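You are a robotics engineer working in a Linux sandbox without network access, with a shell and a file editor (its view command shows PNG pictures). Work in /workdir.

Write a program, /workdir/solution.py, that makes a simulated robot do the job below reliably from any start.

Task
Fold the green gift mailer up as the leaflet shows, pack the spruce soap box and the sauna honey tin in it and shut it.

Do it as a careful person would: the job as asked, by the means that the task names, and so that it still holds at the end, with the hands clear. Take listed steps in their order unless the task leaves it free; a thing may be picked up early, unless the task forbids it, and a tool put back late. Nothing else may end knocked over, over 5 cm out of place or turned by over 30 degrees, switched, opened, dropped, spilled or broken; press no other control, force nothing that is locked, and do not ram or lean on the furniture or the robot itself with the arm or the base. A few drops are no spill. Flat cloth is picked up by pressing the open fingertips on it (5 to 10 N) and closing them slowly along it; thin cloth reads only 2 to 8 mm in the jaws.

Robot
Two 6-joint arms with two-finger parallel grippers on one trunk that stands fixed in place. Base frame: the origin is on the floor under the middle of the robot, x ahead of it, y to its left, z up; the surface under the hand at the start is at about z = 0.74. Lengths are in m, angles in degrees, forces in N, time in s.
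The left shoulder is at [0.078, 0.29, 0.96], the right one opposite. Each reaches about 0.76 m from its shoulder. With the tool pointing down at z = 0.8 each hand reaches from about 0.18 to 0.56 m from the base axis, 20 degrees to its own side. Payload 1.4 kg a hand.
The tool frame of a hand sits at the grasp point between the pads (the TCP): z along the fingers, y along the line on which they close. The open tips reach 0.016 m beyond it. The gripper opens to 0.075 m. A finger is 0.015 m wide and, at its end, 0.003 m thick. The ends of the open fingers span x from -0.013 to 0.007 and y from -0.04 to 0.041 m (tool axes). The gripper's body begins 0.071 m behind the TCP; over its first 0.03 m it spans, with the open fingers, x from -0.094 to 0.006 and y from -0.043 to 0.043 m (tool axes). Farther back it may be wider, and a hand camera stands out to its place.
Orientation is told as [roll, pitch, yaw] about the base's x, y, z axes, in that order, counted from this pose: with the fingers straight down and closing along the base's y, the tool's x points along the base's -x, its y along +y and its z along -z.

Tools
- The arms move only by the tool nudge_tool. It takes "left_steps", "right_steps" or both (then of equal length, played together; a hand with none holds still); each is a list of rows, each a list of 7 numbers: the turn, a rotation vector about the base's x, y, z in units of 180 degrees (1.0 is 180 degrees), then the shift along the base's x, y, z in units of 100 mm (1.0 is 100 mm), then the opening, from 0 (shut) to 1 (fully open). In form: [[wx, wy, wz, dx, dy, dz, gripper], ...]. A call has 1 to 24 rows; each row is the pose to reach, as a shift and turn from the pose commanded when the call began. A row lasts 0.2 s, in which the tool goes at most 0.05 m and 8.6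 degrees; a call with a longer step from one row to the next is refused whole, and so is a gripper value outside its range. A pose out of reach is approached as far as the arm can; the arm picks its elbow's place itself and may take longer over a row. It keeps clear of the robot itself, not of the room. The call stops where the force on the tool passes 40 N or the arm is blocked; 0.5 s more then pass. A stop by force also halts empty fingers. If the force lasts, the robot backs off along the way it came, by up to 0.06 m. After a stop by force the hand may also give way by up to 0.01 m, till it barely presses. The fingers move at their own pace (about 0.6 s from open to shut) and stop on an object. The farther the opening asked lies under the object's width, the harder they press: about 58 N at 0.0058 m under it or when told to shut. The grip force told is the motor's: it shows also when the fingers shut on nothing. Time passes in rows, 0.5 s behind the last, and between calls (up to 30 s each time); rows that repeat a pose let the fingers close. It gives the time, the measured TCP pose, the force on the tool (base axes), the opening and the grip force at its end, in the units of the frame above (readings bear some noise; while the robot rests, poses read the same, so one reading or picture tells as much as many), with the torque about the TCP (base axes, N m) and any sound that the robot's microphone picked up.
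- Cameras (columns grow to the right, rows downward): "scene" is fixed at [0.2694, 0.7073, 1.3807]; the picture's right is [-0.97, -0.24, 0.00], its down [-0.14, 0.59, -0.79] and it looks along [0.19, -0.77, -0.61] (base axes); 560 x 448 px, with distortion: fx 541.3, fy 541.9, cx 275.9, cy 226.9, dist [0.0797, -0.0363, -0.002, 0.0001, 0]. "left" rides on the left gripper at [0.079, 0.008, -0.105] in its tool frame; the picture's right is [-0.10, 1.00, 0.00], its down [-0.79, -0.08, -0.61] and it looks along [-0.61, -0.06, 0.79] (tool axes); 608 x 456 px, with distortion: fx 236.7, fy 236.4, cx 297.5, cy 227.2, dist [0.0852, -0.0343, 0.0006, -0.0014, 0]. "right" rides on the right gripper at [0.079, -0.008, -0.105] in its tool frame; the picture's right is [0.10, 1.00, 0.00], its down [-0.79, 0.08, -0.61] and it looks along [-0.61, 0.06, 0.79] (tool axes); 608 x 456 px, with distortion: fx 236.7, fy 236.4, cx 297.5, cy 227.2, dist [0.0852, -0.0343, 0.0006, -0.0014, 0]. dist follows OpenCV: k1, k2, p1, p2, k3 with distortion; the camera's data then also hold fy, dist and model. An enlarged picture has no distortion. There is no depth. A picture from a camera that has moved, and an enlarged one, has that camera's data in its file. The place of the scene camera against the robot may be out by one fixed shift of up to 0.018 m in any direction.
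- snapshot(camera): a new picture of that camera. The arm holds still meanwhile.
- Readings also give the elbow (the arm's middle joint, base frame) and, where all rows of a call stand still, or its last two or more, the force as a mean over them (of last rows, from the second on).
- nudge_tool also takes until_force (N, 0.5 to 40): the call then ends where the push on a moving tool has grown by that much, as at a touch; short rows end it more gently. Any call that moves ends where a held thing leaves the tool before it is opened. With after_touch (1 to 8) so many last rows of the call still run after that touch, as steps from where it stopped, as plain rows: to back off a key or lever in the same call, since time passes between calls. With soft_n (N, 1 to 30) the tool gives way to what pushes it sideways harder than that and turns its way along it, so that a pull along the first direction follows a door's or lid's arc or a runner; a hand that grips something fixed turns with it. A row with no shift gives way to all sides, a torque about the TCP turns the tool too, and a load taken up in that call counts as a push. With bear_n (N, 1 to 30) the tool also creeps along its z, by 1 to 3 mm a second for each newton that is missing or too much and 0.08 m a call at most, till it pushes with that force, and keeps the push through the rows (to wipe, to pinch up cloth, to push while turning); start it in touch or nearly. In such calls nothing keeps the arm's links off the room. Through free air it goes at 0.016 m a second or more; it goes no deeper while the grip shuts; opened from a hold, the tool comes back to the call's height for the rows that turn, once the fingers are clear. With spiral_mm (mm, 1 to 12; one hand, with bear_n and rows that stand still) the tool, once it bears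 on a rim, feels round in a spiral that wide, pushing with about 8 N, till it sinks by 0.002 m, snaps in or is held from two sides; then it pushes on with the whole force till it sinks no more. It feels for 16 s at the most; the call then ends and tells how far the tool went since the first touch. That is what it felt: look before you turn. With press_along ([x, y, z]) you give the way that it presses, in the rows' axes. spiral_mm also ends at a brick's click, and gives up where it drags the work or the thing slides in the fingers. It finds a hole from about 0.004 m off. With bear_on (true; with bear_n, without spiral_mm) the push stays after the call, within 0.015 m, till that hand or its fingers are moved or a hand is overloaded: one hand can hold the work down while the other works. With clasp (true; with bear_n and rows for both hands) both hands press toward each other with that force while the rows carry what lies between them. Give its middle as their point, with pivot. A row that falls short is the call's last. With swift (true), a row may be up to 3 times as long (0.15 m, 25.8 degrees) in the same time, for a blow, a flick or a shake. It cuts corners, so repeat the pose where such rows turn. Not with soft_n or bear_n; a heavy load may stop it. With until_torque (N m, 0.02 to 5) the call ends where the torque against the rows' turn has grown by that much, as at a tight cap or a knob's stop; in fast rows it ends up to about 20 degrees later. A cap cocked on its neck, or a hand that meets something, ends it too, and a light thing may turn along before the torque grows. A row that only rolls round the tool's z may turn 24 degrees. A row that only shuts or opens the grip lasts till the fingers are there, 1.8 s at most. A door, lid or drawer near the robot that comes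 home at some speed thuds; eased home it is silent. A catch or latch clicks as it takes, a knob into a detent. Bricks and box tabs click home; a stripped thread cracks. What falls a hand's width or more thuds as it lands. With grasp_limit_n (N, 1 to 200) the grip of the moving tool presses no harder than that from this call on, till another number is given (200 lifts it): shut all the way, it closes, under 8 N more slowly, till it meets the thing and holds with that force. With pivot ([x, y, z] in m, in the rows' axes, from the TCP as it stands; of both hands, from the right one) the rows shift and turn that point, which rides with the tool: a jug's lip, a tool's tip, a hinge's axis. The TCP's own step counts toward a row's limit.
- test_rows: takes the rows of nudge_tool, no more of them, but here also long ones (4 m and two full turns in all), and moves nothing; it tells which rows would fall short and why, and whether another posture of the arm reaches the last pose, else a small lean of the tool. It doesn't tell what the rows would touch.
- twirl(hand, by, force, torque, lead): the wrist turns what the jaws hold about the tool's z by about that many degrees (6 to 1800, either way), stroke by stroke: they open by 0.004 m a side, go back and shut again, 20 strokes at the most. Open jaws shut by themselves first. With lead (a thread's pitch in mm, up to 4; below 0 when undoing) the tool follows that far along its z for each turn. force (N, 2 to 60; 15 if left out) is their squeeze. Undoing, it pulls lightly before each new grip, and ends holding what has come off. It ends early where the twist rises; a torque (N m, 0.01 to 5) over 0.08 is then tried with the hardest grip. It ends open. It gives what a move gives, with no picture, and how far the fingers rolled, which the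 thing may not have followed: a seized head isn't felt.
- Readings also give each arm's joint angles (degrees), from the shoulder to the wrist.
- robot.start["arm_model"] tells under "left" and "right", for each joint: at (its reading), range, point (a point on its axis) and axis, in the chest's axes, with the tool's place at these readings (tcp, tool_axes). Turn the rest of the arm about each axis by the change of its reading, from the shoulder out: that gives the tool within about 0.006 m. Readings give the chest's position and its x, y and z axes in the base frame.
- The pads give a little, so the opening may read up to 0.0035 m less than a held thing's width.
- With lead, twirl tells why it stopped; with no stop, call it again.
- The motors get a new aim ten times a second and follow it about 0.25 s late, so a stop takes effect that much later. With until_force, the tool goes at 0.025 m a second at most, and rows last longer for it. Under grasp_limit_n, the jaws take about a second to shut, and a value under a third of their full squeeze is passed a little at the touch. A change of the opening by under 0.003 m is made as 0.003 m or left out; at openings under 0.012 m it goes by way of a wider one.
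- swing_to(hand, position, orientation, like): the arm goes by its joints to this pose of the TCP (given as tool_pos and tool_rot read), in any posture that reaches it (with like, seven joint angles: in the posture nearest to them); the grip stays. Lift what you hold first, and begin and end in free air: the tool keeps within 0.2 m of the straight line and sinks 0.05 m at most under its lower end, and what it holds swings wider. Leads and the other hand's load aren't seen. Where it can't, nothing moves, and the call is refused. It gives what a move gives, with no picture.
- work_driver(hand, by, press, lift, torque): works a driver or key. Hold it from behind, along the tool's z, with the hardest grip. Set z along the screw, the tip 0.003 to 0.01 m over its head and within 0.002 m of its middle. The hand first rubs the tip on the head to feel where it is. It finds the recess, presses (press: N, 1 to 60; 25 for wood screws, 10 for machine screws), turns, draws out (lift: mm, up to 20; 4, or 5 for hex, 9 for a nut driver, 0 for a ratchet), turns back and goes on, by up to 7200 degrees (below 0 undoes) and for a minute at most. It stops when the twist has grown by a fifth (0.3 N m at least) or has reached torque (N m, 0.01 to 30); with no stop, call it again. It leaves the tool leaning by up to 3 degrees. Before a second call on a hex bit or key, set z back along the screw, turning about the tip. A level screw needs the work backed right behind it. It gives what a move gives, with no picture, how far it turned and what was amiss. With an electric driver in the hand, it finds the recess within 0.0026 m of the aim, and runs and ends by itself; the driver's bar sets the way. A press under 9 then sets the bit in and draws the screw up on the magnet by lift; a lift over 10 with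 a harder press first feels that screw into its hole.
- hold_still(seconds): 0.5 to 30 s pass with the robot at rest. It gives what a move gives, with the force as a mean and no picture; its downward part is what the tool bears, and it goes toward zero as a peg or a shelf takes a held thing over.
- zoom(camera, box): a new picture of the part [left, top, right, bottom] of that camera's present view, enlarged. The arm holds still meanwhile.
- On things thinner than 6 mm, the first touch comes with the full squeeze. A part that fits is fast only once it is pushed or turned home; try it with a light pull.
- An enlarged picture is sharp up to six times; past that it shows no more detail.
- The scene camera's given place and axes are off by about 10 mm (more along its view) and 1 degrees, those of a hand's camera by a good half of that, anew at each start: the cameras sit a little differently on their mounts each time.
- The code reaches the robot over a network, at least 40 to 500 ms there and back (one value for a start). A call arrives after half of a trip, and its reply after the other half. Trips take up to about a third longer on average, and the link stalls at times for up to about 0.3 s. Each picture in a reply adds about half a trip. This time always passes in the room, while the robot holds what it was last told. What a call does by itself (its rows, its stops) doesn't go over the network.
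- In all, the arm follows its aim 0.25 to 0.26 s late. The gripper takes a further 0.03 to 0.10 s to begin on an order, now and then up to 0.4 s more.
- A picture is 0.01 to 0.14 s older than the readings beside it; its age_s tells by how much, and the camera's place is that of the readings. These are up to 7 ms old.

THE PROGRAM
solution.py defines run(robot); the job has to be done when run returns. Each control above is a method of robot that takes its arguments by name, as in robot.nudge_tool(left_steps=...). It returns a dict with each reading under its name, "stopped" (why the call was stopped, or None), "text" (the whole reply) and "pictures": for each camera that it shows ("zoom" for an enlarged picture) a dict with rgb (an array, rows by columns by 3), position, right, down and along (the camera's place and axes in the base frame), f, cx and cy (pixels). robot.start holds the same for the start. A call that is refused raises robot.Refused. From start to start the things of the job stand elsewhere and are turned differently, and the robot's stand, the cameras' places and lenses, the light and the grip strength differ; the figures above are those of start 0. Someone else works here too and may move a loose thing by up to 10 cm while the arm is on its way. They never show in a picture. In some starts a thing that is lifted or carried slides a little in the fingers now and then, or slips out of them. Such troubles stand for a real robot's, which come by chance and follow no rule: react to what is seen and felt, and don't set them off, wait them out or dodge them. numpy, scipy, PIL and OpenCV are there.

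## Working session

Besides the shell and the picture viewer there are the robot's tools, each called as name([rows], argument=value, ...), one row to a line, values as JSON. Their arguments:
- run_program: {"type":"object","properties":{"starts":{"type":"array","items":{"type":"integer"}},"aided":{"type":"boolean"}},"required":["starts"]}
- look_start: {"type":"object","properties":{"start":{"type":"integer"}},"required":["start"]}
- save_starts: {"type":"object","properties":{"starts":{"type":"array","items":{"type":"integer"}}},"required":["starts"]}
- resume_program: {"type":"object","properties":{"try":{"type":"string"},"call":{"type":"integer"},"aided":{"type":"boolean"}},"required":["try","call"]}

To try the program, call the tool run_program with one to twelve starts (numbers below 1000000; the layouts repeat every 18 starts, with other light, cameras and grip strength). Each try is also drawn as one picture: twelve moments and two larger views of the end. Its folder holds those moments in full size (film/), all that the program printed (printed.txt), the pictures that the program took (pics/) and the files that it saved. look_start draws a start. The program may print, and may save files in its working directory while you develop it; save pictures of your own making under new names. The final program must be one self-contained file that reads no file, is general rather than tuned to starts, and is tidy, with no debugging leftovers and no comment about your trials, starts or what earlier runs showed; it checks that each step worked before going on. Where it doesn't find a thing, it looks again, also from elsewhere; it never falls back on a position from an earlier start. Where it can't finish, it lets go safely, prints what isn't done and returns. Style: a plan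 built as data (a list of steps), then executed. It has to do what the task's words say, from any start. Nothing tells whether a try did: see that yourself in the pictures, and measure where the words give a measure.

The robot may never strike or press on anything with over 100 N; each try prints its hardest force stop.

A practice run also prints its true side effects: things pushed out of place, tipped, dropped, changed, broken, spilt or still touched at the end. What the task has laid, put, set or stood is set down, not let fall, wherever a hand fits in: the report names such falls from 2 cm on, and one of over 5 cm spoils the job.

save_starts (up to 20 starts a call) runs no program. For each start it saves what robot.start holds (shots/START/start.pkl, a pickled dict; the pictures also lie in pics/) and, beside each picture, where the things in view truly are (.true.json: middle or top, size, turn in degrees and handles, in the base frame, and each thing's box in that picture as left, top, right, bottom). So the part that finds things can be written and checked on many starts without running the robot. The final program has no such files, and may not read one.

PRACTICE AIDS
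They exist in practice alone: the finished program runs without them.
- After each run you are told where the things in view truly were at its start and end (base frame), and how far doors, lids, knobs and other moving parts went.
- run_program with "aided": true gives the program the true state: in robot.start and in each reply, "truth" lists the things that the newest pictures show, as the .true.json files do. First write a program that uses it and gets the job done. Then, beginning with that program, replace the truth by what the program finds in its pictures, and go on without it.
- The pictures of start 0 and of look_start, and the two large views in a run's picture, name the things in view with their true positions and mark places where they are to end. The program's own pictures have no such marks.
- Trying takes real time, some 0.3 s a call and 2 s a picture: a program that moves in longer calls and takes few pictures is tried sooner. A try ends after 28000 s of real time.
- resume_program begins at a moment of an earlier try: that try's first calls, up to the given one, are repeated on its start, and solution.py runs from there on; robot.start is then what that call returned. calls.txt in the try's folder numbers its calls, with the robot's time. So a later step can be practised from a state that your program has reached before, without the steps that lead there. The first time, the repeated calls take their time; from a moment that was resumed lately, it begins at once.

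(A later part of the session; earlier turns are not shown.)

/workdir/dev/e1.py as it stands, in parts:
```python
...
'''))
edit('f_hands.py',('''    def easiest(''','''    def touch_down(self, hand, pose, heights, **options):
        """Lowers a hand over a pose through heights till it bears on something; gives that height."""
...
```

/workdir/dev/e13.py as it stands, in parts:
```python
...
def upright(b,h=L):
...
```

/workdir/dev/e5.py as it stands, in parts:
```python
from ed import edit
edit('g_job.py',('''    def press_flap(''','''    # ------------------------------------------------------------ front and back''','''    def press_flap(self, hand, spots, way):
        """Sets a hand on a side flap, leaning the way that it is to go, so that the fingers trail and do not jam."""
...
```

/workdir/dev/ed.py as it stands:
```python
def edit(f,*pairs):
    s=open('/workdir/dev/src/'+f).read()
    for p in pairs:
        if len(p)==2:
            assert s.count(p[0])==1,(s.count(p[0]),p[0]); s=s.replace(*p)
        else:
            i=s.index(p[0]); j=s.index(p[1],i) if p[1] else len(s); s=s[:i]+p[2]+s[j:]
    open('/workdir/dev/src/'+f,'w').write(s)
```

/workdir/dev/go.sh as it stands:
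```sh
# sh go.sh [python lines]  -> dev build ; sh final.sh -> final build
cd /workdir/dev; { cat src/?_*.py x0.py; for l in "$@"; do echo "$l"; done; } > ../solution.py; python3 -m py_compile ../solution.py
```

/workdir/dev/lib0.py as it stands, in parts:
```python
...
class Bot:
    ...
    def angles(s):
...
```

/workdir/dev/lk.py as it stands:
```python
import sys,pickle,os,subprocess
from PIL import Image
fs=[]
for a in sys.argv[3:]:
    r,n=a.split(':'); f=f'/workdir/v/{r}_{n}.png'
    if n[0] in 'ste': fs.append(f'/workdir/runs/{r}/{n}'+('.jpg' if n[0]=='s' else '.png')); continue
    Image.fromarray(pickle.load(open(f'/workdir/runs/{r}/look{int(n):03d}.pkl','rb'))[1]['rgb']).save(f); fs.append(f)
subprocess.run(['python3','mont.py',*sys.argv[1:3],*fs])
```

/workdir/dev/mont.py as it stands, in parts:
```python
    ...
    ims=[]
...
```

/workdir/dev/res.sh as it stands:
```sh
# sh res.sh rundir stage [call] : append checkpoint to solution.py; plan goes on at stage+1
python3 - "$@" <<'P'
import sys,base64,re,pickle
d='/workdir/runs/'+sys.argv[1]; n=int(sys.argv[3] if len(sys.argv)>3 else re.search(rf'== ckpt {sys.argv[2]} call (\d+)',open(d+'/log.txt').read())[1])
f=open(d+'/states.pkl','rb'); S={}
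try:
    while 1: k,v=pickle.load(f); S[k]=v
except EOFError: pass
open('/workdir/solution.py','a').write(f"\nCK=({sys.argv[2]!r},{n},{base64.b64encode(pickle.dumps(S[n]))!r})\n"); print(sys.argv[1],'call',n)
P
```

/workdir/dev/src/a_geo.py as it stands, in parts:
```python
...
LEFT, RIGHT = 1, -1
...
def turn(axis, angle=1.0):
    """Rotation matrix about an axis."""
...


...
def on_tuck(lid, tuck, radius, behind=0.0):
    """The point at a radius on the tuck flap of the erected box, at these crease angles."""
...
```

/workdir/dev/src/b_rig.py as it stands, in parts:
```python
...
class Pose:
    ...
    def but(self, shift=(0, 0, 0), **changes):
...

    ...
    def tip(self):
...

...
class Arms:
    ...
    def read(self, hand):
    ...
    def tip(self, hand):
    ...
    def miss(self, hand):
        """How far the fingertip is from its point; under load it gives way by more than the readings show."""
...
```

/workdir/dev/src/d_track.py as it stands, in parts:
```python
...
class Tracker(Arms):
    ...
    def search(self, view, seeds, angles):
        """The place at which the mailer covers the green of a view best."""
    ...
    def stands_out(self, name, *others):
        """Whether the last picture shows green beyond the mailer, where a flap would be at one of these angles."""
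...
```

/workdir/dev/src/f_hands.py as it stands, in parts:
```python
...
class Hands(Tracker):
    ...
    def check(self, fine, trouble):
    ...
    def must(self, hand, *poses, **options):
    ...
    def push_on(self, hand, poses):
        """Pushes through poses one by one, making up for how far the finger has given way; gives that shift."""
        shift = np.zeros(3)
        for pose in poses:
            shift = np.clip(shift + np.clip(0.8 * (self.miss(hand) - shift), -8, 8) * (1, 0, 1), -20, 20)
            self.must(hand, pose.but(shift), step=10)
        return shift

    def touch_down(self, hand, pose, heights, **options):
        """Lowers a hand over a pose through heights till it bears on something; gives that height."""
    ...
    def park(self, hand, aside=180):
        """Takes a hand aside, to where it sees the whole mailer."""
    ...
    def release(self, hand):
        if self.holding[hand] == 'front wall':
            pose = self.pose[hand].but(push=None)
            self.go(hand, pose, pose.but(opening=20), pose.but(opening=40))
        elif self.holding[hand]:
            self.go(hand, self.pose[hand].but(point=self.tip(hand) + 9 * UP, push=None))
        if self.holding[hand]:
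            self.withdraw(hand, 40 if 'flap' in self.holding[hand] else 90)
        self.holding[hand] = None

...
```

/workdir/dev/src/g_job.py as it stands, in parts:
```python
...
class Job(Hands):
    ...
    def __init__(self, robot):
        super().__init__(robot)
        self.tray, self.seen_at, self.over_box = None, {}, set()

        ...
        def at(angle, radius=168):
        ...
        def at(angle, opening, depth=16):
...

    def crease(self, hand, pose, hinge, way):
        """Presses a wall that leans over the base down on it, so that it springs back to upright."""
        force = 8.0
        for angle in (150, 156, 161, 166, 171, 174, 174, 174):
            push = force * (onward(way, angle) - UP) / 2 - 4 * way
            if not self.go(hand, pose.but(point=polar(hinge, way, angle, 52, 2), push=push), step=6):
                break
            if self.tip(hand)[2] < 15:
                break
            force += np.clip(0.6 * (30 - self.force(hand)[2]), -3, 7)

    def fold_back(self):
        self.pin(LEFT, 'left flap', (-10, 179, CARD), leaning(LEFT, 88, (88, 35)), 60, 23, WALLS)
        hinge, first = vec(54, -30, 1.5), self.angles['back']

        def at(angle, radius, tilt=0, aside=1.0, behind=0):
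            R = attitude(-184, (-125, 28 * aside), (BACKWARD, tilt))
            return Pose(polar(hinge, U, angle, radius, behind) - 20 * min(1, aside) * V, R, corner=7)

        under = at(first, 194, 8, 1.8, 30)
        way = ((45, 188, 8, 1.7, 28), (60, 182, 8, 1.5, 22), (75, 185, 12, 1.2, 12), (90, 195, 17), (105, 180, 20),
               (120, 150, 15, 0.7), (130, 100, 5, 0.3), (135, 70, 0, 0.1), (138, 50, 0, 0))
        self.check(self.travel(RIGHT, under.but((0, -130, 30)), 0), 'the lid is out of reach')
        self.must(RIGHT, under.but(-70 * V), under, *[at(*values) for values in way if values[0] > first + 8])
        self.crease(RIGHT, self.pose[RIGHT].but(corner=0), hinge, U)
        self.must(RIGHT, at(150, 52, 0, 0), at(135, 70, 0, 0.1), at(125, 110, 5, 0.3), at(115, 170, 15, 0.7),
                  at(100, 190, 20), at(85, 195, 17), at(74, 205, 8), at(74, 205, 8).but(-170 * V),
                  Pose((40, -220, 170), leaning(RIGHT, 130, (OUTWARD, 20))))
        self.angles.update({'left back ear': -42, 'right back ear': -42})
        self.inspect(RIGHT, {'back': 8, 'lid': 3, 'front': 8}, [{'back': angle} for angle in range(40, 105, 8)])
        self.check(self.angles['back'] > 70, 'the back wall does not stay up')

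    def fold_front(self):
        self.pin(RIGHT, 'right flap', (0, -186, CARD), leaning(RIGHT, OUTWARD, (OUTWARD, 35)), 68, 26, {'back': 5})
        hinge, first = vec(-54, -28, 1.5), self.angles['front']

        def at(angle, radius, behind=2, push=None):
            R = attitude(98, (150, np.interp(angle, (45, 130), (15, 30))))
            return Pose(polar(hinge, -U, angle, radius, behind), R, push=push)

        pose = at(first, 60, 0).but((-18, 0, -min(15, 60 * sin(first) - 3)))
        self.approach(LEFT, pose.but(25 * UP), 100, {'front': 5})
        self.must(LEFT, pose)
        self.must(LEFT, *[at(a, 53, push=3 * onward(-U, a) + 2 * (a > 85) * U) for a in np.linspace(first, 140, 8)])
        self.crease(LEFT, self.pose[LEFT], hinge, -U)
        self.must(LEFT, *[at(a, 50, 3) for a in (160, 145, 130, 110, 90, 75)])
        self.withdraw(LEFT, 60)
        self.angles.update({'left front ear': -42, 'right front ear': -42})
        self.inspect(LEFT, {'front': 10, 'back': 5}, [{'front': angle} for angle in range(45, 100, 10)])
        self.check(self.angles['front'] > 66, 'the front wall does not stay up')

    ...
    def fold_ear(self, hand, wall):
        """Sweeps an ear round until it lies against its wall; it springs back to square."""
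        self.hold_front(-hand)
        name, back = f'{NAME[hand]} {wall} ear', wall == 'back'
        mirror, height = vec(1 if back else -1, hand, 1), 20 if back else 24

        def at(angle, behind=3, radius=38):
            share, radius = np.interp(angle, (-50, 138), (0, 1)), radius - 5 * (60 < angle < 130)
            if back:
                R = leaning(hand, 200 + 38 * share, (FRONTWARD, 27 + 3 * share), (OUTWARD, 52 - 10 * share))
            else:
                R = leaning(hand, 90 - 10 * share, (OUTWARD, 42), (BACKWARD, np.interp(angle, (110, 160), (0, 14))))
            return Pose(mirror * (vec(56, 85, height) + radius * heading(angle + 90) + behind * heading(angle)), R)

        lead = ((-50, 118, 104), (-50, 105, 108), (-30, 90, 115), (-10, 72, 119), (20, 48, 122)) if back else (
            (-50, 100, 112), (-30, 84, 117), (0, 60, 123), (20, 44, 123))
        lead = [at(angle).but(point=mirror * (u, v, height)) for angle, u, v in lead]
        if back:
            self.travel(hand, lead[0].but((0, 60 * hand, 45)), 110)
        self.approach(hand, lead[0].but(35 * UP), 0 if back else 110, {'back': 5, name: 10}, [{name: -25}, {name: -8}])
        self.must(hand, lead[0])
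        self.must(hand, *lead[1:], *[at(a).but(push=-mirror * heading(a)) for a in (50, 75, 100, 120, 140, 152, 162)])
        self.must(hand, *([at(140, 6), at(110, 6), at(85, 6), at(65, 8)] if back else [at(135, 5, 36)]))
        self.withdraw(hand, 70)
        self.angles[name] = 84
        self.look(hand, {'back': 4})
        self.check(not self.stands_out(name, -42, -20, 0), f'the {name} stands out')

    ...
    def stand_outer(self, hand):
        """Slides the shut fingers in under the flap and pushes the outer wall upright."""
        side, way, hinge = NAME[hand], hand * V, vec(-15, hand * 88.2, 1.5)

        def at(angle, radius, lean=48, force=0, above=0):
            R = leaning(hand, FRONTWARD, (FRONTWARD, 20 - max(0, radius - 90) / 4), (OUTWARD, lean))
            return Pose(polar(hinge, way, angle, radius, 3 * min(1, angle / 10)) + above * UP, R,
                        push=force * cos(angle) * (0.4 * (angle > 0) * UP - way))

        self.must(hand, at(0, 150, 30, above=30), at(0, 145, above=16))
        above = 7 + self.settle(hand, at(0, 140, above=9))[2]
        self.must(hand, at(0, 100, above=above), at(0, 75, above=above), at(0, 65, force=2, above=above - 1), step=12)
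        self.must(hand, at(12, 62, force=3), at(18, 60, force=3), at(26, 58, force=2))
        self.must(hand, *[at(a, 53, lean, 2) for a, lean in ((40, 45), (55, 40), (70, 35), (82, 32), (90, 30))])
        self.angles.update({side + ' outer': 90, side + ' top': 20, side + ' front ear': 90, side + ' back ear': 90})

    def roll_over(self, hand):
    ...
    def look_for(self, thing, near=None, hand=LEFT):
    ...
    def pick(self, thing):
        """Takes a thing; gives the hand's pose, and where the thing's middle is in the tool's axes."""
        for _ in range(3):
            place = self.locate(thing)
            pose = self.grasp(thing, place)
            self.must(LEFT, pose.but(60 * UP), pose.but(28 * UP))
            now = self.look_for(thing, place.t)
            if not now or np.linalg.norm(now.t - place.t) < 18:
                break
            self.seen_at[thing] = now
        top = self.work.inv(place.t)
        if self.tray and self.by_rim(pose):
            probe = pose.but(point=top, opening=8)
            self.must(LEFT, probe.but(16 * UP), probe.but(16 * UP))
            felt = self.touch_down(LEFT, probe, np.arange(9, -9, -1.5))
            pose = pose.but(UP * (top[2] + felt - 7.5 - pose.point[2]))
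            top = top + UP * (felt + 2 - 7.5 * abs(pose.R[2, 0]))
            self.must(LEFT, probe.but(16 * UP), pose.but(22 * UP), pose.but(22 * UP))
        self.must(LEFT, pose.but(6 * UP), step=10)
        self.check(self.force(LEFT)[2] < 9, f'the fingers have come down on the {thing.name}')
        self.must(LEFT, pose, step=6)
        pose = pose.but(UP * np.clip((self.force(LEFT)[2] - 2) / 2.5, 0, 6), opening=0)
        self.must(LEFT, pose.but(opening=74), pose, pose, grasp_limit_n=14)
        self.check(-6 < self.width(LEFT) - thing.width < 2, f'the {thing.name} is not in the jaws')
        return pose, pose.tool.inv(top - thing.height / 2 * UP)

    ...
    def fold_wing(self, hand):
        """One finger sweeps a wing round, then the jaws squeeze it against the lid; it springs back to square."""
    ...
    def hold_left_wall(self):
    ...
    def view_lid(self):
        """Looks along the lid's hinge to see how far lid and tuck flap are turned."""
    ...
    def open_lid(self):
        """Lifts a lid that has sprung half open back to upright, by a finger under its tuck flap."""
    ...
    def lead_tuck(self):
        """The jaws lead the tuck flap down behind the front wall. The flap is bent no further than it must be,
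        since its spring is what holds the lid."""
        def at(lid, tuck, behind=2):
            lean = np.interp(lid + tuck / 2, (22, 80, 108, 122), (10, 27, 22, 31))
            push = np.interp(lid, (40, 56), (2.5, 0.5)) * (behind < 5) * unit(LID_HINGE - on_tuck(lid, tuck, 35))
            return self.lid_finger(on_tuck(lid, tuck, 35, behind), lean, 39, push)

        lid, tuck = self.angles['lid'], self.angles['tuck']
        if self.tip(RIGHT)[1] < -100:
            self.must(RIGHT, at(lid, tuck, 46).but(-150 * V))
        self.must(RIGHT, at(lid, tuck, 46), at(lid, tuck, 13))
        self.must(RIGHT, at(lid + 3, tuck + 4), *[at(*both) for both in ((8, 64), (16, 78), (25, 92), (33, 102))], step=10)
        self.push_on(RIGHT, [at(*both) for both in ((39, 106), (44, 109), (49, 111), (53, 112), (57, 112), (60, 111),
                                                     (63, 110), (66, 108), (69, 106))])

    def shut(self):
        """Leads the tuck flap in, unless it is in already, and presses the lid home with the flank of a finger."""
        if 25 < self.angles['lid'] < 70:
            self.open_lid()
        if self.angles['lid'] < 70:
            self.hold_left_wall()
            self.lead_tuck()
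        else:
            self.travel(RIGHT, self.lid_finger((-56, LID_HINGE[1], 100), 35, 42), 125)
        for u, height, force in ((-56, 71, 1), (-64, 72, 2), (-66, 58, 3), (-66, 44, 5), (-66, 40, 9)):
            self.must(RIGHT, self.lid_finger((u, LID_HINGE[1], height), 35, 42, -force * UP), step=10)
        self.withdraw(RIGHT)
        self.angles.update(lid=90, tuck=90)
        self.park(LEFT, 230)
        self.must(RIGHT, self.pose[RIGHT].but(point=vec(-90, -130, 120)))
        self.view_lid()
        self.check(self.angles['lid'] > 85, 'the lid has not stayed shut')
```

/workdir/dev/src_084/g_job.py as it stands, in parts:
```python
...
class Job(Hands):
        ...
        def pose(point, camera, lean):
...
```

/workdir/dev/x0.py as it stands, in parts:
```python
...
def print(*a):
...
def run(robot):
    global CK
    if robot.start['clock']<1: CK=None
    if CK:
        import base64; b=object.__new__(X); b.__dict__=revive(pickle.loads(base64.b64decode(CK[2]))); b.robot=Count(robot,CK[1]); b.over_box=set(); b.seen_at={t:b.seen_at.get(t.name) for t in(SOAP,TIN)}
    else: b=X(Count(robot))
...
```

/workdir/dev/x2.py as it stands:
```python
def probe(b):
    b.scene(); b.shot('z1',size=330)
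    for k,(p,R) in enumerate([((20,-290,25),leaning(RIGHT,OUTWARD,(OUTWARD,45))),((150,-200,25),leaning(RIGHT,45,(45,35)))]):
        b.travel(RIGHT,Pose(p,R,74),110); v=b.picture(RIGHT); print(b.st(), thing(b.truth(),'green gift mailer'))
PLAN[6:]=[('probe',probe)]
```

resume_program(try="085_start32", call=142, aided=true)

```text
start 32: the program crashed; ended at 169 s after 4 calls; force stops 0; side effects: gift box front is still touched; gift box flap is still touched; picture: runs/089_start32/film.png
truly, at the start (base frame, m): green gift mailer middle [0.301, -0.071, 0.741], turned -77.0 degrees; spruce soap box middle [0.384, 0.279, 0.753], turned -129.0 degrees; green gift mailer inside top [0.305, -0.07, 0.743], turned -77.0 degrees; sauna honey tin middle [0.452, 0.215, 0.753], turned -139.0 degrees; green gift mailer back wall middle [0.383, -0.053, 0.741], turned to -0.0 degrees (shut 90.0, open 0.0); small order tray middle [0.417, 0.248, 0.745], turned -133.0 degrees; green gift mailer front wall middle [0.219, -0.09, 0.741], turned to -0.0 degrees (shut 90.0, open 0.0); green gift mailer right outer wall middle [0.327, -0.187, 0.741], turned to -0.0 degrees (shut 90.0, open 0.0); green gift mailer right back ear middle [0.406, -0.159, 0.741], turned to 0.0 degrees (shut 90.0, open 0.0); green gift mailer left inner wall middle [0.26, 0.11, 0.741], turned to 0.0 degrees (shut 90.0, open 0.0); green gift mailer left back ear middle [0.358, 0.053, 0.741], turned to 0.0 degrees (shut 90.0, open 0.0); green gift mailer left outer wall middle [0.275, 0.045, 0.741], turned to -0.0 degrees (shut 90.0, open 0.0); green gift mailer left wall top middle [0.267, 0.078, 0.741], turned to 0.0 degrees (shut 90.0, open 0.0); green gift mailer right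 front ear middle [0.244, -0.196, 0.741], turned to -0.0 degrees (shut 90.0, open 0.0); green gift mailer right wall top middle [0.335, -0.22, 0.741], turned to 0.0 degrees (shut 90.0, open 0.0); green gift mailer lid middle [0.464, -0.034, 0.741], turned to -0.0 degrees (shut 90.0, open 0.0)
truly, at the end (base frame, m): green gift mailer middle [0.403, -0.115, 0.745], turned -108.0 degrees; spruce soap box middle [0.384, 0.279, 0.753], turned -129.0 degrees; green gift mailer inside top [0.407, -0.116, 0.747], turned -108.0 degrees; sauna honey tin middle [0.452, 0.215, 0.753], turned -139.0 degrees; green gift mailer front wall middle [0.352, -0.099, 0.772], turned to 94.4 degrees (shut 90.0, open 0.0); green gift mailer left front ear middle [0.372, 0.005, 0.771], turned to -31.5 degrees (shut 90.0, open 0.0); green gift mailer left outer wall middle [0.439, -0.002, 0.746], turned to 0.8 degrees (shut 90.0, open 0.0); green gift mailer back wall middle [0.453, -0.131, 0.78], turned to 89.3 degrees (shut 90.0, open 0.0); green gift mailer right inner wall middle [0.347, -0.293, 0.747], turned to 0.2 degrees (shut 90.0, open 0.0); green gift mailer left wall top middle [0.449, 0.03, 0.746], turned to -0.3 degrees (shut 90.0, open 0.0); green gift mailer lid middle [0.44, -0.127, 0.861], turned to 9.4 degrees (shut 90.0, open 0.0); green gift mailer left back ear middle [0.498, -0.037, 0.779], turned to -38.5 degrees (shut 90.0, open 0.0); green gift mailer left lid wing middle [0.47, -0.032, 0.861], turned to -0.3 degrees (shut 90.0, open 0.0); green gift mailer right wall top middle [0.357, -0.261, 0.746], turned to -0.2 degrees (shut 90.0, open 0.0); green gift mailer right front ear middle [0.308, -0.196, 0.771], turned to -31.5 degrees (shut 90.0, open 0.0); green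 gift mailer left inner wall middle [0.459, 0.062, 0.747], turned to 0.3 degrees (shut 90.0, open 0.0)
truly, parts that move: green gift mailer back wall turns from 90 (shut) to 0 (open) degrees: -0 at the start, -0 to 164 on the way, 89.3 at the end; green gift mailer front wall turns from 90 (shut) to 0 (open) degrees: -0 at the start, -0 to 158.5 on the way, 94.4 at the end; green gift mailer right outer wall turns from 90 (shut) to 0 (open) degrees: -0 at the start, -0 to 2.4 on the way, 0 at the end; green gift mailer right back ear turns from 90 (shut) to 0 (open) degrees: 0 at the start, -78.8 to 0.1 on the way, -38.5 at the end; green gift mailer left inner wall turns from 90 (shut) to 0 (open) degrees: 0 at the start, 0 to 0.3 on the way, 0.3 at the end; green gift mailer left back ear turns from 90 (shut) to 0 (open) degrees: 0 at the start, -78.8 to 1 on the way, -38.5 at the end; green gift mailer left outer wall turns from 90 (shut) to 0 (open) degrees: -0 at the start, -0 to 2.4 on the way, 0.8 at the end; green gift mailer left wall top turns from 90 (shut) to 0 (open) degrees: 0 at the start, -0.3 to 0.3 on the way, -0.3 at the end
Traceback (most recent call last):
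  File "solution.py", line 1679, in run
    if not attempt(b,*PLAN[k]): print('FAILED',k,PLAN[k][0]); return
           ~~~~~~~^^^^^^^^^^^^
  File "solution.py", line 1567, in attempt
    step(job, *arguments)
    ~~~~^^^^^^^^^^^^^^^^^
  File "solution.py", line 1686, in probe
    b.travel(RIGHT,Pose(p,R,74),110); v=b.picture(RIGHT); print(b.st(), thing(b.truth(),'green gift mailer'))
                                        ~~~~~~~~~^^^^^^^
  File "solution.py", line 1628, in picture
    pickle.dump((hand,p,s.reading,s.tr.get('truth'),{k:getattr(s,k) for k in('state','doubt','rest','mount','mount_errors','angles','gain')}),open(f'look{r.n:03d}.pkl','wb')); s.nl=r.n
                                                       ~~~~~~~^^^^^
AttributeError: 'X' object has no attribute 'gain'
```

```bash
cd /workdir/dev; sed -i "s/b.robot=Count(robot,CK\[1\]); b.over_box=set();/b.robot=Count(robot,CK[1]); b.over_box=set(); b.__dict__.setdefault('gain',{1:1,-1:1});/" x0.py; sh go.sh "$(cat x2.py)"; sh res.sh 085_start32 5 142
```

```text
085_start32 call 142
```

resume_program(try="085_start32", call=142, aided=true)

```text
start 32: the program ran to its end; ended at 171 s after 7 calls; force stops 0; side effects: gift box front is still touched; gift box flap is still touched; picture: runs/090_start32/film.png
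truly, at the start (base frame, m): green gift mailer middle [0.301, -0.071, 0.741], turned -77.0 degrees; spruce soap box middle [0.384, 0.279, 0.753], turned -129.0 degrees; green gift mailer inside top [0.305, -0.07, 0.743], turned -77.0 degrees; sauna honey tin middle [0.452, 0.215, 0.753], turned -139.0 degrees; green gift mailer back wall middle [0.383, -0.053, 0.741], turned to -0.0 degrees (shut 90.0, open 0.0); small order tray middle [0.417, 0.248, 0.745], turned -133.0 degrees; green gift mailer front wall middle [0.219, -0.09, 0.741], turned to -0.0 degrees (shut 90.0, open 0.0); green gift mailer right outer wall middle [0.327, -0.187, 0.741], turned to -0.0 degrees (shut 90.0, open 0.0); green gift mailer right back ear middle [0.406, -0.159, 0.741], turned to 0.0 degrees (shut 90.0, open 0.0); green gift mailer left inner wall middle [0.26, 0.11, 0.741], turned to 0.0 degrees (shut 90.0, open 0.0); green gift mailer left back ear middle [0.358, 0.053, 0.741], turned to 0.0 degrees (shut 90.0, open 0.0); green gift mailer left outer wall middle [0.275, 0.045, 0.741], turned to -0.0 degrees (shut 90.0, open 0.0); green gift mailer left wall top middle [0.267, 0.078, 0.741], turned to 0.0 degrees (shut 90.0, open 0.0); green gift mailer right front ear middle [0.244, -0.196, 0.741], turned to -0.0 degrees (shut 90.0, open 0.0); green gift mailer right wall top middle [0.335, -0.22, 0.741], turned to 0.0 degrees (shut 90.0, open 0.0); green gift mailer lid middle [0.464, -0.034, 0.741], turned to -0.0 degrees (shut 90.0, open 0.0)
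truly, at the end (base frame, m): green gift mailer middle [0.403, -0.116, 0.745], turned -108.0 degrees; spruce soap box middle [0.384, 0.279, 0.753], turned -129.0 degrees; green gift mailer inside top [0.407, -0.117, 0.747], turned -108.0 degrees; sauna honey tin middle [0.452, 0.215, 0.753], turned -139.0 degrees; green gift mailer front wall middle [0.352, -0.099, 0.772], turned to 94.4 degrees (shut 90.0, open 0.0); green gift mailer left front ear middle [0.372, 0.005, 0.771], turned to -31.5 degrees (shut 90.0, open 0.0); green gift mailer left outer wall middle [0.439, -0.002, 0.746], turned to 0.8 degrees (shut 90.0, open 0.0); green gift mailer back wall middle [0.453, -0.131, 0.78], turned to 89.3 degrees (shut 90.0, open 0.0); green gift mailer left wall top middle [0.449, 0.03, 0.746], turned to -0.3 degrees (shut 90.0, open 0.0); green gift mailer lid middle [0.44, -0.127, 0.861], turned to 9.4 degrees (shut 90.0, open 0.0); green gift mailer left back ear middle [0.498, -0.037, 0.779], turned to -38.5 degrees (shut 90.0, open 0.0); green gift mailer left lid wing middle [0.47, -0.032, 0.861], turned to -0.3 degrees (shut 90.0, open 0.0); green gift mailer right front ear middle [0.308, -0.196, 0.771], turned to -31.5 degrees (shut 90.0, open 0.0); green gift mailer left inner wall middle [0.459, 0.062, 0.747], turned to 0.3 degrees (shut 90.0, open 0.0); green gift mailer right inner wall middle [0.347, -0.293, 0.747], turned to 0.2 degrees (shut 90.0, open 0.0); green gift mailer right outer wall middle [0.367, -0.229, 0.746], turned to 1.0 degrees (shut 90.0, open 0.0)
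truly, parts that move: green gift mailer back wall turns from 90 (shut) to 0 (open) degrees: -0 at the start, -0 to 89.3 on the way, 89.3 at the end; green gift mailer front wall turns from 90 (shut) to 0 (open) degrees: -0 at the start, -0 to 94.4 on the way, 94.4 at the end; green gift mailer right outer wall turns from 90 (shut) to 0 (open) degrees: -0 at the start, -0 to 1 on the way, 1 at the end; green gift mailer right back ear turns from 90 (shut) to 0 (open) degrees: 0 at the start, 0 to 0 on the way, 0 at the end; green gift mailer left inner wall turns from 90 (shut) to 0 (open) degrees: 0 at the start, 0 to 0.3 on the way, 0.3 at the end; green gift mailer left back ear turns from 90 (shut) to 0 (open) degrees: 0 at the start, -38.5 to 0 on the way, -38.5 at the end; green gift mailer left outer wall turns from 90 (shut) to 0 (open) degrees: -0 at the start, -0 to 0.8 on the way, 0.8 at the end; green gift mailer left wall top turns from 90 (shut) to 0 (open) degrees: 0 at the start, -0.3 to 0 on the way, -0.3 at the end
```

```bash
cd /workdir/dev; d=$(ls -d ../runs/* | tail -1); ls $d; cat $d/log.txt | cut -c1-300; r=$(basename $d); cp $d/z1.png $d/t1.png; python3 lk.py 3 600 $r:t1 $(ls $d | grep look | sed -E "s/look([0-9]+).pkl/$r:\1/")
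```

```text
calls.txt
end.png
film
film.png
log.txt
look146.pkl
look148.pkl
pics
plays.pkl
printed.txt
s143.jpg
solution.py
states.pkl
z1.png
145 travel<probe r 15,-287,26 e-5,3,1 F0,0,2 g73/0.1 |
 {'name': 'green gift mailer', 'centre': [0.403, -0.115, 0.745], 'size': [0.176, 0.108, 0.003], 'yaw': -108.0, 'tilt': 4, 'foot_top_z': [0.74, 0.751]}
   ! None ['row 4 (row 4: joint 6 at its end (1 is at the shoulder); short by 0.011 m and 4.0 degrees)']
147 travel<probe r 34,-280,113 e-116,-80,88 F-3,1,0 g73/0.1 |
 {'name': 'green gift mailer', 'centre': [0.403, -0.115, 0.745], 'size': [0.176, 0.108, 0.003], 'yaw': -108.0, 'tilt': 4, 'foot_top_z': [0.74, 0.751]}
== ckpt 6 call 148 t=170.2 probe | B=90 F=94 lbe=-38 lfe=-32 lo=-0 L=10 rbe=-38 rfe=-32 ro=-0 403,-115,6,-18,4
DONE
```

View /workdir/v/m.png

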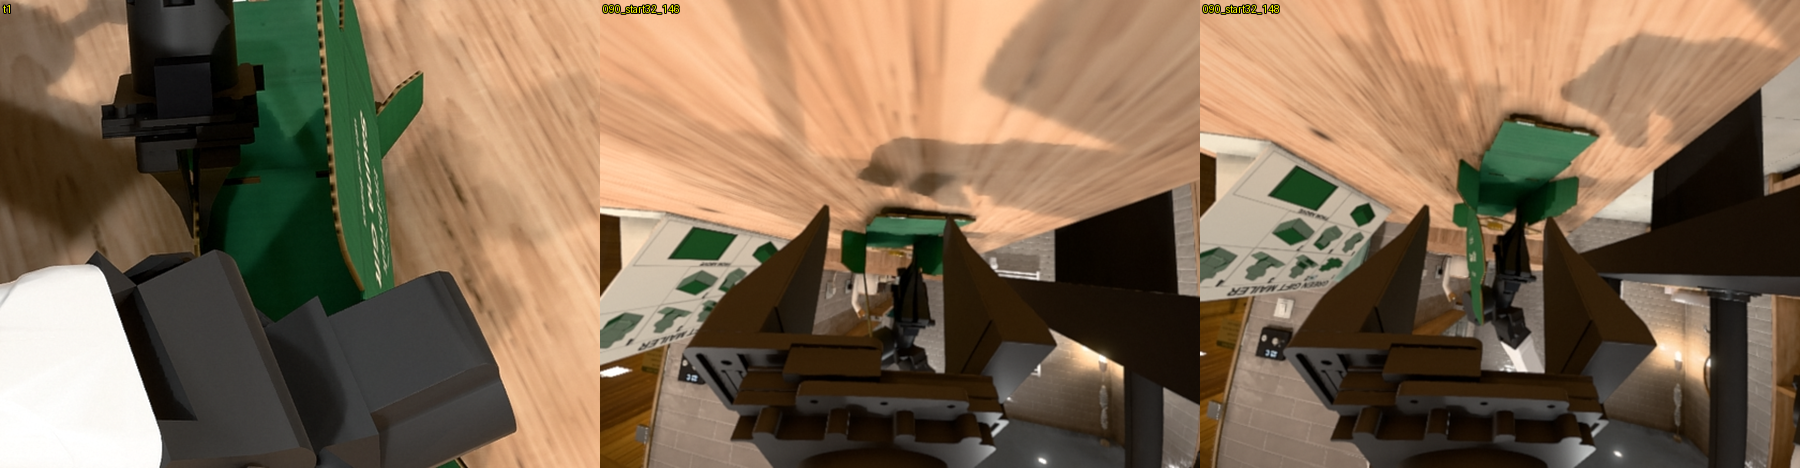

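```bash
cd /workdir/runs; python3 - <<'P'
import re,glob
for d in sorted(glob.glob('08[1-5]_*')):
    try: t=open(d+'/log.txt').read()
    except: continue
    if 'ckpt 3 ' not in t or 'ckpt 5 ' not in t: continue
    s=t[t.index('ckpt 3 '):t.index('ckpt 4 ')]
    o=[]
    for l in s.split('\n'):
        m=re.match(r'\d+ crease\S* r (-?\d+),-?\d+,(-?\d+) ',l)
        if m:
            b=re.search(r' B=(\d+)',l); o.append(f"{m[1]},{m[2]}:{b[1] if b else '-'}")
    g=lambda k:' '.join(re.findall(r' ([BFL]=-?\d+)',re.search(rf'ckpt {k} .*',t)[0])) if f'ckpt {k} ' in t else ''
    print(d,' '.join(o[-4:]),'|',g(5),'|',g(10),'|',g(11))
P
```

```text
081_start0 -1,26:150 -3,21:154 -4,16:160 -6,12:164 | B=93 F=89 L=0 | B=77 F=89 L=0 | B=93 F=92 L=0
081_start10 -2,26:149 -4,22:153 -5,19:156 -7,14:162 | B=90 F=84 L=0 | B=75 F=89 L=0 | B=89 F=89 L=0
081_start11 -3,23:150 -5,19:153 -6,15:158 -8,10:163 | B=91 F=88 L=0 | B=75 F=90 L=0 | B=90 F=90 L=0
081_start14 -2,26:150 -4,21:154 -5,16:160 -6,12:163 | B=91 F=88 L=0 | B=76 F=88 L=0 | B=93 F=90 L=0
081_start17 -2,27:151 -4,23:154 -5,18:160 -6,14:164 | B=93 F=87 | B=74 F=90 | B=90 F=90
081_start4 -7,25:140 -12,20:144 -15,15:147 | B=79 F=86 | B=69 F=90 | B=80 F=90
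081_start8 -4,27:150 -6,23:153 -7,19:157 -9,14:162 | B=90 F=88 L=-0 | B=76 F=88 L=-0 | B=89 F=90 L=-0
081_start9 -1,25:151 -3,21:154 -5,17:160 -6,13:163 | B=92 F=91 L=0 | B=74 F=91 L=0 | B=93 F=91 L=0
084_start1 -10,26:152 -12,21:157 -14,16:163 -15,13:- | B=96 F=90 L=11 | B=80 F=90 L=11 | B=87 F=88 L=8
084_start10 2,26:150 0,22:154 -2,17:158 -3,13:163 | B=90 F=84 L=0 | B=75 F=90 L=0 | B=90 F=90 L=0
084_start15 -1,26:150 -3,22:154 -4,17:159 -5,13:163 | B=91 F=87 L=0 | B=75 F=90 L=0 | B=93 F=90 L=0
084_start16 5,30:148 1,24:152 0,20:154 -3,15:160 | B=88 F=88 L=2 | B=74 F=88 L=2 | B=87 F=88 L=2
084_start2 5,32:148 1,25:153 -1,20:160 -3,15:163 | B=94 F=94 L=0 | B=72 F=90 L=0 | B=89 F=90 L=0
084_start3 4,31:148 1,25:151 -1,20:155 -2,15:162 | B=91 F=91 L=2 | B=74 F=89 L=2 | B=89 F=89 L=-0
084_start4 1,25:151 -1,20:156 -2,15:162 -3,12:- | B=93 F=90 L=1 | B=80 F=90 L=1 | B=93 F=90 L=1
084_start5 -8,26:152 -9,22:156 -11,17:162 -12,13:- | B=94 F=88 L=11 | B=74 F=88 L=9 | B=86 F=88 L=9
084_start6 -3,26:153 -5,21:157 -6,15:163 -7,12:- | B=94 F=88 L=2 | B=72 F=90 L=2 | B=93 F=90 L=-0
084_start7 5,32:147 2,26:151 0,20:156 -2,15:163 | B=92 F=91 L=0 | B=75 F=91 L=0 | B=90 F=91 L=0
085_start0 7,31:148 4,24:152 2,20:156 0,14:162 | B=90 F=90 L=2 | B=75 F=90 L=2 | B=93 F=91 L=2
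085_start11 2,24:150 1,20:153 -1,16:157 -2,12:163 | B=90 F=87 L=0 | B=74 F=90 L=0 | B=90 F=90 L=0
085_start12 3,25:151 1,21:155 -1,15:162 -1,12:164 | B=93 F=89 L=-0 | B=78 F=89 L=-0 | B=93 F=89 L=-0
085_start13 -16,16:163 -16,15:- -15,16:- -15,16:- | B=99 F=87 L=14 | B=92 F=90 L=12 | B=85 F=90 L=12
085_start16 -5,31:148 -9,25:152 -11,19:156 -13,13:162 | B=92 F=87 L=11 | B=74 F=89 L=11 | B=84 F=89 L=9
085_start2 -3,26:155 -5,21:162 -7,16:- -7,14:165 | B=98 F=92 L=2 | B=82 F=90 L=2 | B=93 F=92 L=-0
085_start32 -6,26:152 -8,21:156 -9,16:163 -10,13:- | B=95 F=88 L=10 | B=76 F=89 L=10 | B=86 F=89 L=8
085_start6 -3,26:152 -6,21:158 -7,16:163 -7,14:- | B=94 F=86 L=4 | B=76 F=90 L=4 | B=89 F=90 L=2
```

```bash
cd /workdir/runs; python3 - <<'P'
import re,glob,numpy as np
o=[];m2=[]
for d in sorted(glob.glob('08[1-5]_*')):
    try: L=open(d+'/log.txt').read().split('\n')
    except: continue
    for i,l in enumerate(L):
        if ' find ' in l and ' pick' in L[i-1] and ' find ' in L[i-2]:
            a,b=[re.search(r'find \S+ +(-?\d+),(-?\d+)',x) for x in (l,L[i-2])]
            o.append(round(np.hypot(int(a[1])-int(b[1]),int(a[2])-int(b[2]))) if a and b else None)
    t='\n'.join(L)
    if 'ckpt 21' in t:
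        s=t[t.index('ckpt 21'):]; P=re.findall(r'push_on\S* r (-?\d+),-?\d+,(-?\d+)',s)[:9]
        print(d,' '.join(f'{a},{b}' for a,b in P))
print(o)
P
cd ../dev; python3 -c "
exec(open('src/a_geo.py').read())
print([on_tuck(a,b,35,2).round()[::2].tolist() for a,b in ((39, 106), (44, 109), (49, 111), (53, 112), (57, 112), (60, 111),(63, 110), (66, 108), (69, 106))])"
```

```text
081_start0 -30,109 -23,100
081_start10 -32,107 -27,97
081_start11 -31,108 -28,97 -31,109 -30,97 -32,107 -29,98
081_start14 -31,108 -30,97
081_start17 -32,108 -33,93
081_start8 -32,107 -28,100
081_start9 -29,108 -24,100
084_start1 -31,114 -33,108 -38,100 -40,91 -42,84 -41,81 -41,76 -42,72 -43,66
084_start10 -30,115 -36,107 -39,100 -40,92 -42,86 -43,80 -44,74 -44,72 -45,67
084_start15 -31,115 -32,107 -34,100 -40,91 -45,82 -45,77 -46,73 -46,69 -46,65
084_start3 -30,116 -34,107 -34,99 -40,91 -43,84 -44,79 -45,74 -47,68 -47,64
084_start4 -31,114 -34,108 -38,98 -40,91 -42,84 -40,81 -38,77 -38,73 -39,69
084_start5 -32,113 -35,107 -38,98 -41,90 -41,84 -38,81 -38,77 -38,72 -39,68
084_start6 -29,117 -34,108 -38,98 -40,91 -41,85 -40,81 -40,78 -40,73 -40,68
084_start7 -30,116 -35,107 -38,99 -41,90 -42,84 -39,81 -39,77 -39,73 -40,69
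085_start0 -29,118 -32,108 -32,100 -39,91 -42,83 -43,80 -45,74 -46,68 -47,64
085_start11 -30,116 -38,106 -38,98 -40,91 -43,84 -43,79 -42,74 -42,71 -44,66
085_start12 -30,115 -36,107 -36,101 -40,91 -42,85 -43,80 -44,76 -46,68 -47,64
085_start16 -4,136 -2,129 4,126 7,125 5,123 4,122 2,120 1,119 0,117
085_start2 -25,115 -33,108 -37,101 -47,90 -50,81 -49,79 -48,74 -47,72 -48,68
085_start32 -31,115 -36,106 -39,98 -41,91 -42,85 -39,80 -38,78 -35,75 -37,69
085_start6 -30,115 -35,108 -37,100 -40,91 -44,82 -44,79 -44,75 -44,70 -44,67
[7, None, 4, 1, 17, 1, 2, 1, 4, 3, 0, None, 1, 1, 1, 7, 64, 2, 5, 1, 7, 2, 3, 2, 6, 6, 4, 4, 3, 2, 1, 5, 6, 0, 2, 7, 3, 5, 6, 1, 14, 1, 7, 4, 4, 11, 1, 6, 6, None, 4, 1, 1, 1, 5]
[[-33.0, 116.0], [-36.0, 107.0], [-39.0, 98.0], [-40.0, 92.0], [-42.0, 85.0], [-44.0, 80.0], [-45.0, 75.0], [-47.0, 70.0], [-48.0, 65.0]]
```

```bash
cd /workdir/dev; python3 - <<'P'
from ed import edit
edit('f_hands.py',
("""            self.must(hand, pose.but(shift), step=10)
        return shift
""","""            self.must(hand, pose.but(shift), step=10)
            self.check(np.linalg.norm(self.tip(hand) - pose.point) < 26, 'the flap does not give way')
        return shift
"""),
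("pose.but(opening=20), pose.but(opening=40))","pose.but(opening=20), pose.but(-5 * U, opening=40, R=turn(V, -10) @ pose.R))"))
edit('g_job.py',
('''    def crease(self, hand, pose, hinge, way):
        """Presses a wall that leans over the base down on it, so that it springs back to upright."""''',
'''    def crease(self, hand, pose, hinge, way, height, outward):
        """Presses a wall that leans over the base down to a height, so that it springs back to upright."""'''),
("/ 2 - 4 * way","/ 2 - outward * way"),
("if self.tip(hand)[2] < 15:","if self.tip(hand)[2] < height:"),
("self.pose[RIGHT].but(corner=0), hinge, U)","self.pose[RIGHT].but(corner=0), hinge, U, 19, 1.5)"),
("self.crease(LEFT, self.pose[LEFT], hinge, -U)","self.crease(LEFT, self.pose[LEFT], hinge, -U, 15, 4)"),
("""        self.must(hand, *([at(140, 6), at(110, 6)""","""        short = np.linalg.norm(self.miss(hand))
        self.must(hand, *([at(140, 6), at(110, 6)"""),
("self.check(not self.stands_out(name, -42, -20, 0), f'the {name} stands out')",
 "self.check(short < 16 and not self.stands_out(name, -42, -20, 0), f'the {name} has not come round')"),
("""(82, 32), (90, 30))])
""","""(82, 32), (90, 30))])
        self.check(np.linalg.norm(self.miss(hand)) < 25, f'the {side} outer wall does not come up')
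"""),
("""            now = self.look_for(thing, place.t)
            if not now or np.linalg.norm(now.t - place.t) < 18:""","""            now = self.look_for(thing, place.t) or self.look_for(thing)
            if not now or np.linalg.norm(now.t - place.t) < 10:"""),
("self.tray, self.seen_at, self.over_box = None, {}, set()","self.tray, self.seen_at, self.over_box, self.lid_stuck = None, {}, set(), False"),
("""        if 25 < self.angles['lid'] < 70:
            self.open_lid()
        if self.angles['lid'] < 70:
            self.hold_left_wall()
            self.lead_tuck()
""","""        if self.lid_stuck:
            self.park(RIGHT)
            self.view_lid()
        if 25 < self.angles['lid'] < 70:
            self.open_lid()
        if self.lid_stuck and self.angles['lid'] < 25:
            self.fold_wing(RIGHT)
            self.fold_wing(LEFT)
        if self.angles['lid'] < 70:
            self.hold_left_wall()
            self.lid_stuck = True
            self.lead_tuck()
            self.lid_stuck = False
"""),
("if self.tip(RIGHT)[1] < -100:","if self.tip(RIGHT)[2] < 160:"))
P
grep -h -B1 "ckpt 21" ../runs/085_start{0,6}/log.txt | cut -c1-100; grep -h -A1 "bend_tuck.*g42" ../runs/085_start{0,6}/log.txt | cut -c1-100;  grep -h "stand_outer.*o=[789][0-9]" ../runs/08[45]*/log.txt | sed -E 's/.* (e[^ ]+) .*/\1/' | tr '\n' ' '; sed -i "s/b.__dict__.setdefault('gain',{1:1,-1:1});/b.__dict__.setdefault('gain',{1:1,-1:1}); b.__dict__.setdefault('lid_stuck',False);/" x0.py; sh go.sh
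```

```text
414  look r 0.74 d-3,4,0 W388,-72,-6 L=-1/-0 T=46/44 |
== ckpt 21 call 415 t=578.8 fold the tuck flap | B=89 F=89 lbe=90 lfe=90 li=93 lo=90 lt=88 lw=94 L=-
--
398  look r 1.00 d-4,8,0 W391,-76,-9 L=-0/1 T=47/43 |
== ckpt 21 call 399 t=491.8 fold the tuck flap | B=89 F=90 lbe=90 lfe=90 li=87 lo=90 lt=93 lw=92 L=1
412 bend_tuck r 40,13,181 e-3,1,-1 F0,1,-3 g42/0.0 |
413 withdraw<bend_tuck r -1,-1,222 e-2,5,1 F1,2,0 g42/0.2 |
414  look r 0.74 d-3,4,0 W388,-72,-6 L=-1/-0 T=46/44 |
--
396 bend_tuck r 43,13,182 e0,1,0 F-1,0,-2 g42/0.1 |
397 withdraw<bend_tuck r 2,-3,221 e1,3,1 F1,2,0 g42/0.0 |
398  look r 1.00 d-4,8,0 W391,-76,-9 L=-0/1 T=47/43 |
e-1,3,1 e-2,0,-1 e-1,3,-2 e-3,-3,1 e1,3,-1 e-2,-3,-1 e4,2,-4 e-1,-1,-1 e4,2,7 e-2,-2,1 e0,2,2 e0,-3,0 e-2,1,-1 e-2,-2,-1 e1,2,1 e0,-1,-1 e3,4,-2 e-3,-2,-1 e2,4,0 e-1,-2,0 e0,2,-2 e-2,-2,1 e0,4,-2 e-1,-3,-1 e-1,3,-2 e0,-2,0 e-1,2,-1 e0,4,-2 e-5,-2,-1 e4,3,0 e-1,-3,-1 e1,2,0 e-1,-3,0 e-1,3,-2 e0,-2,0 
```

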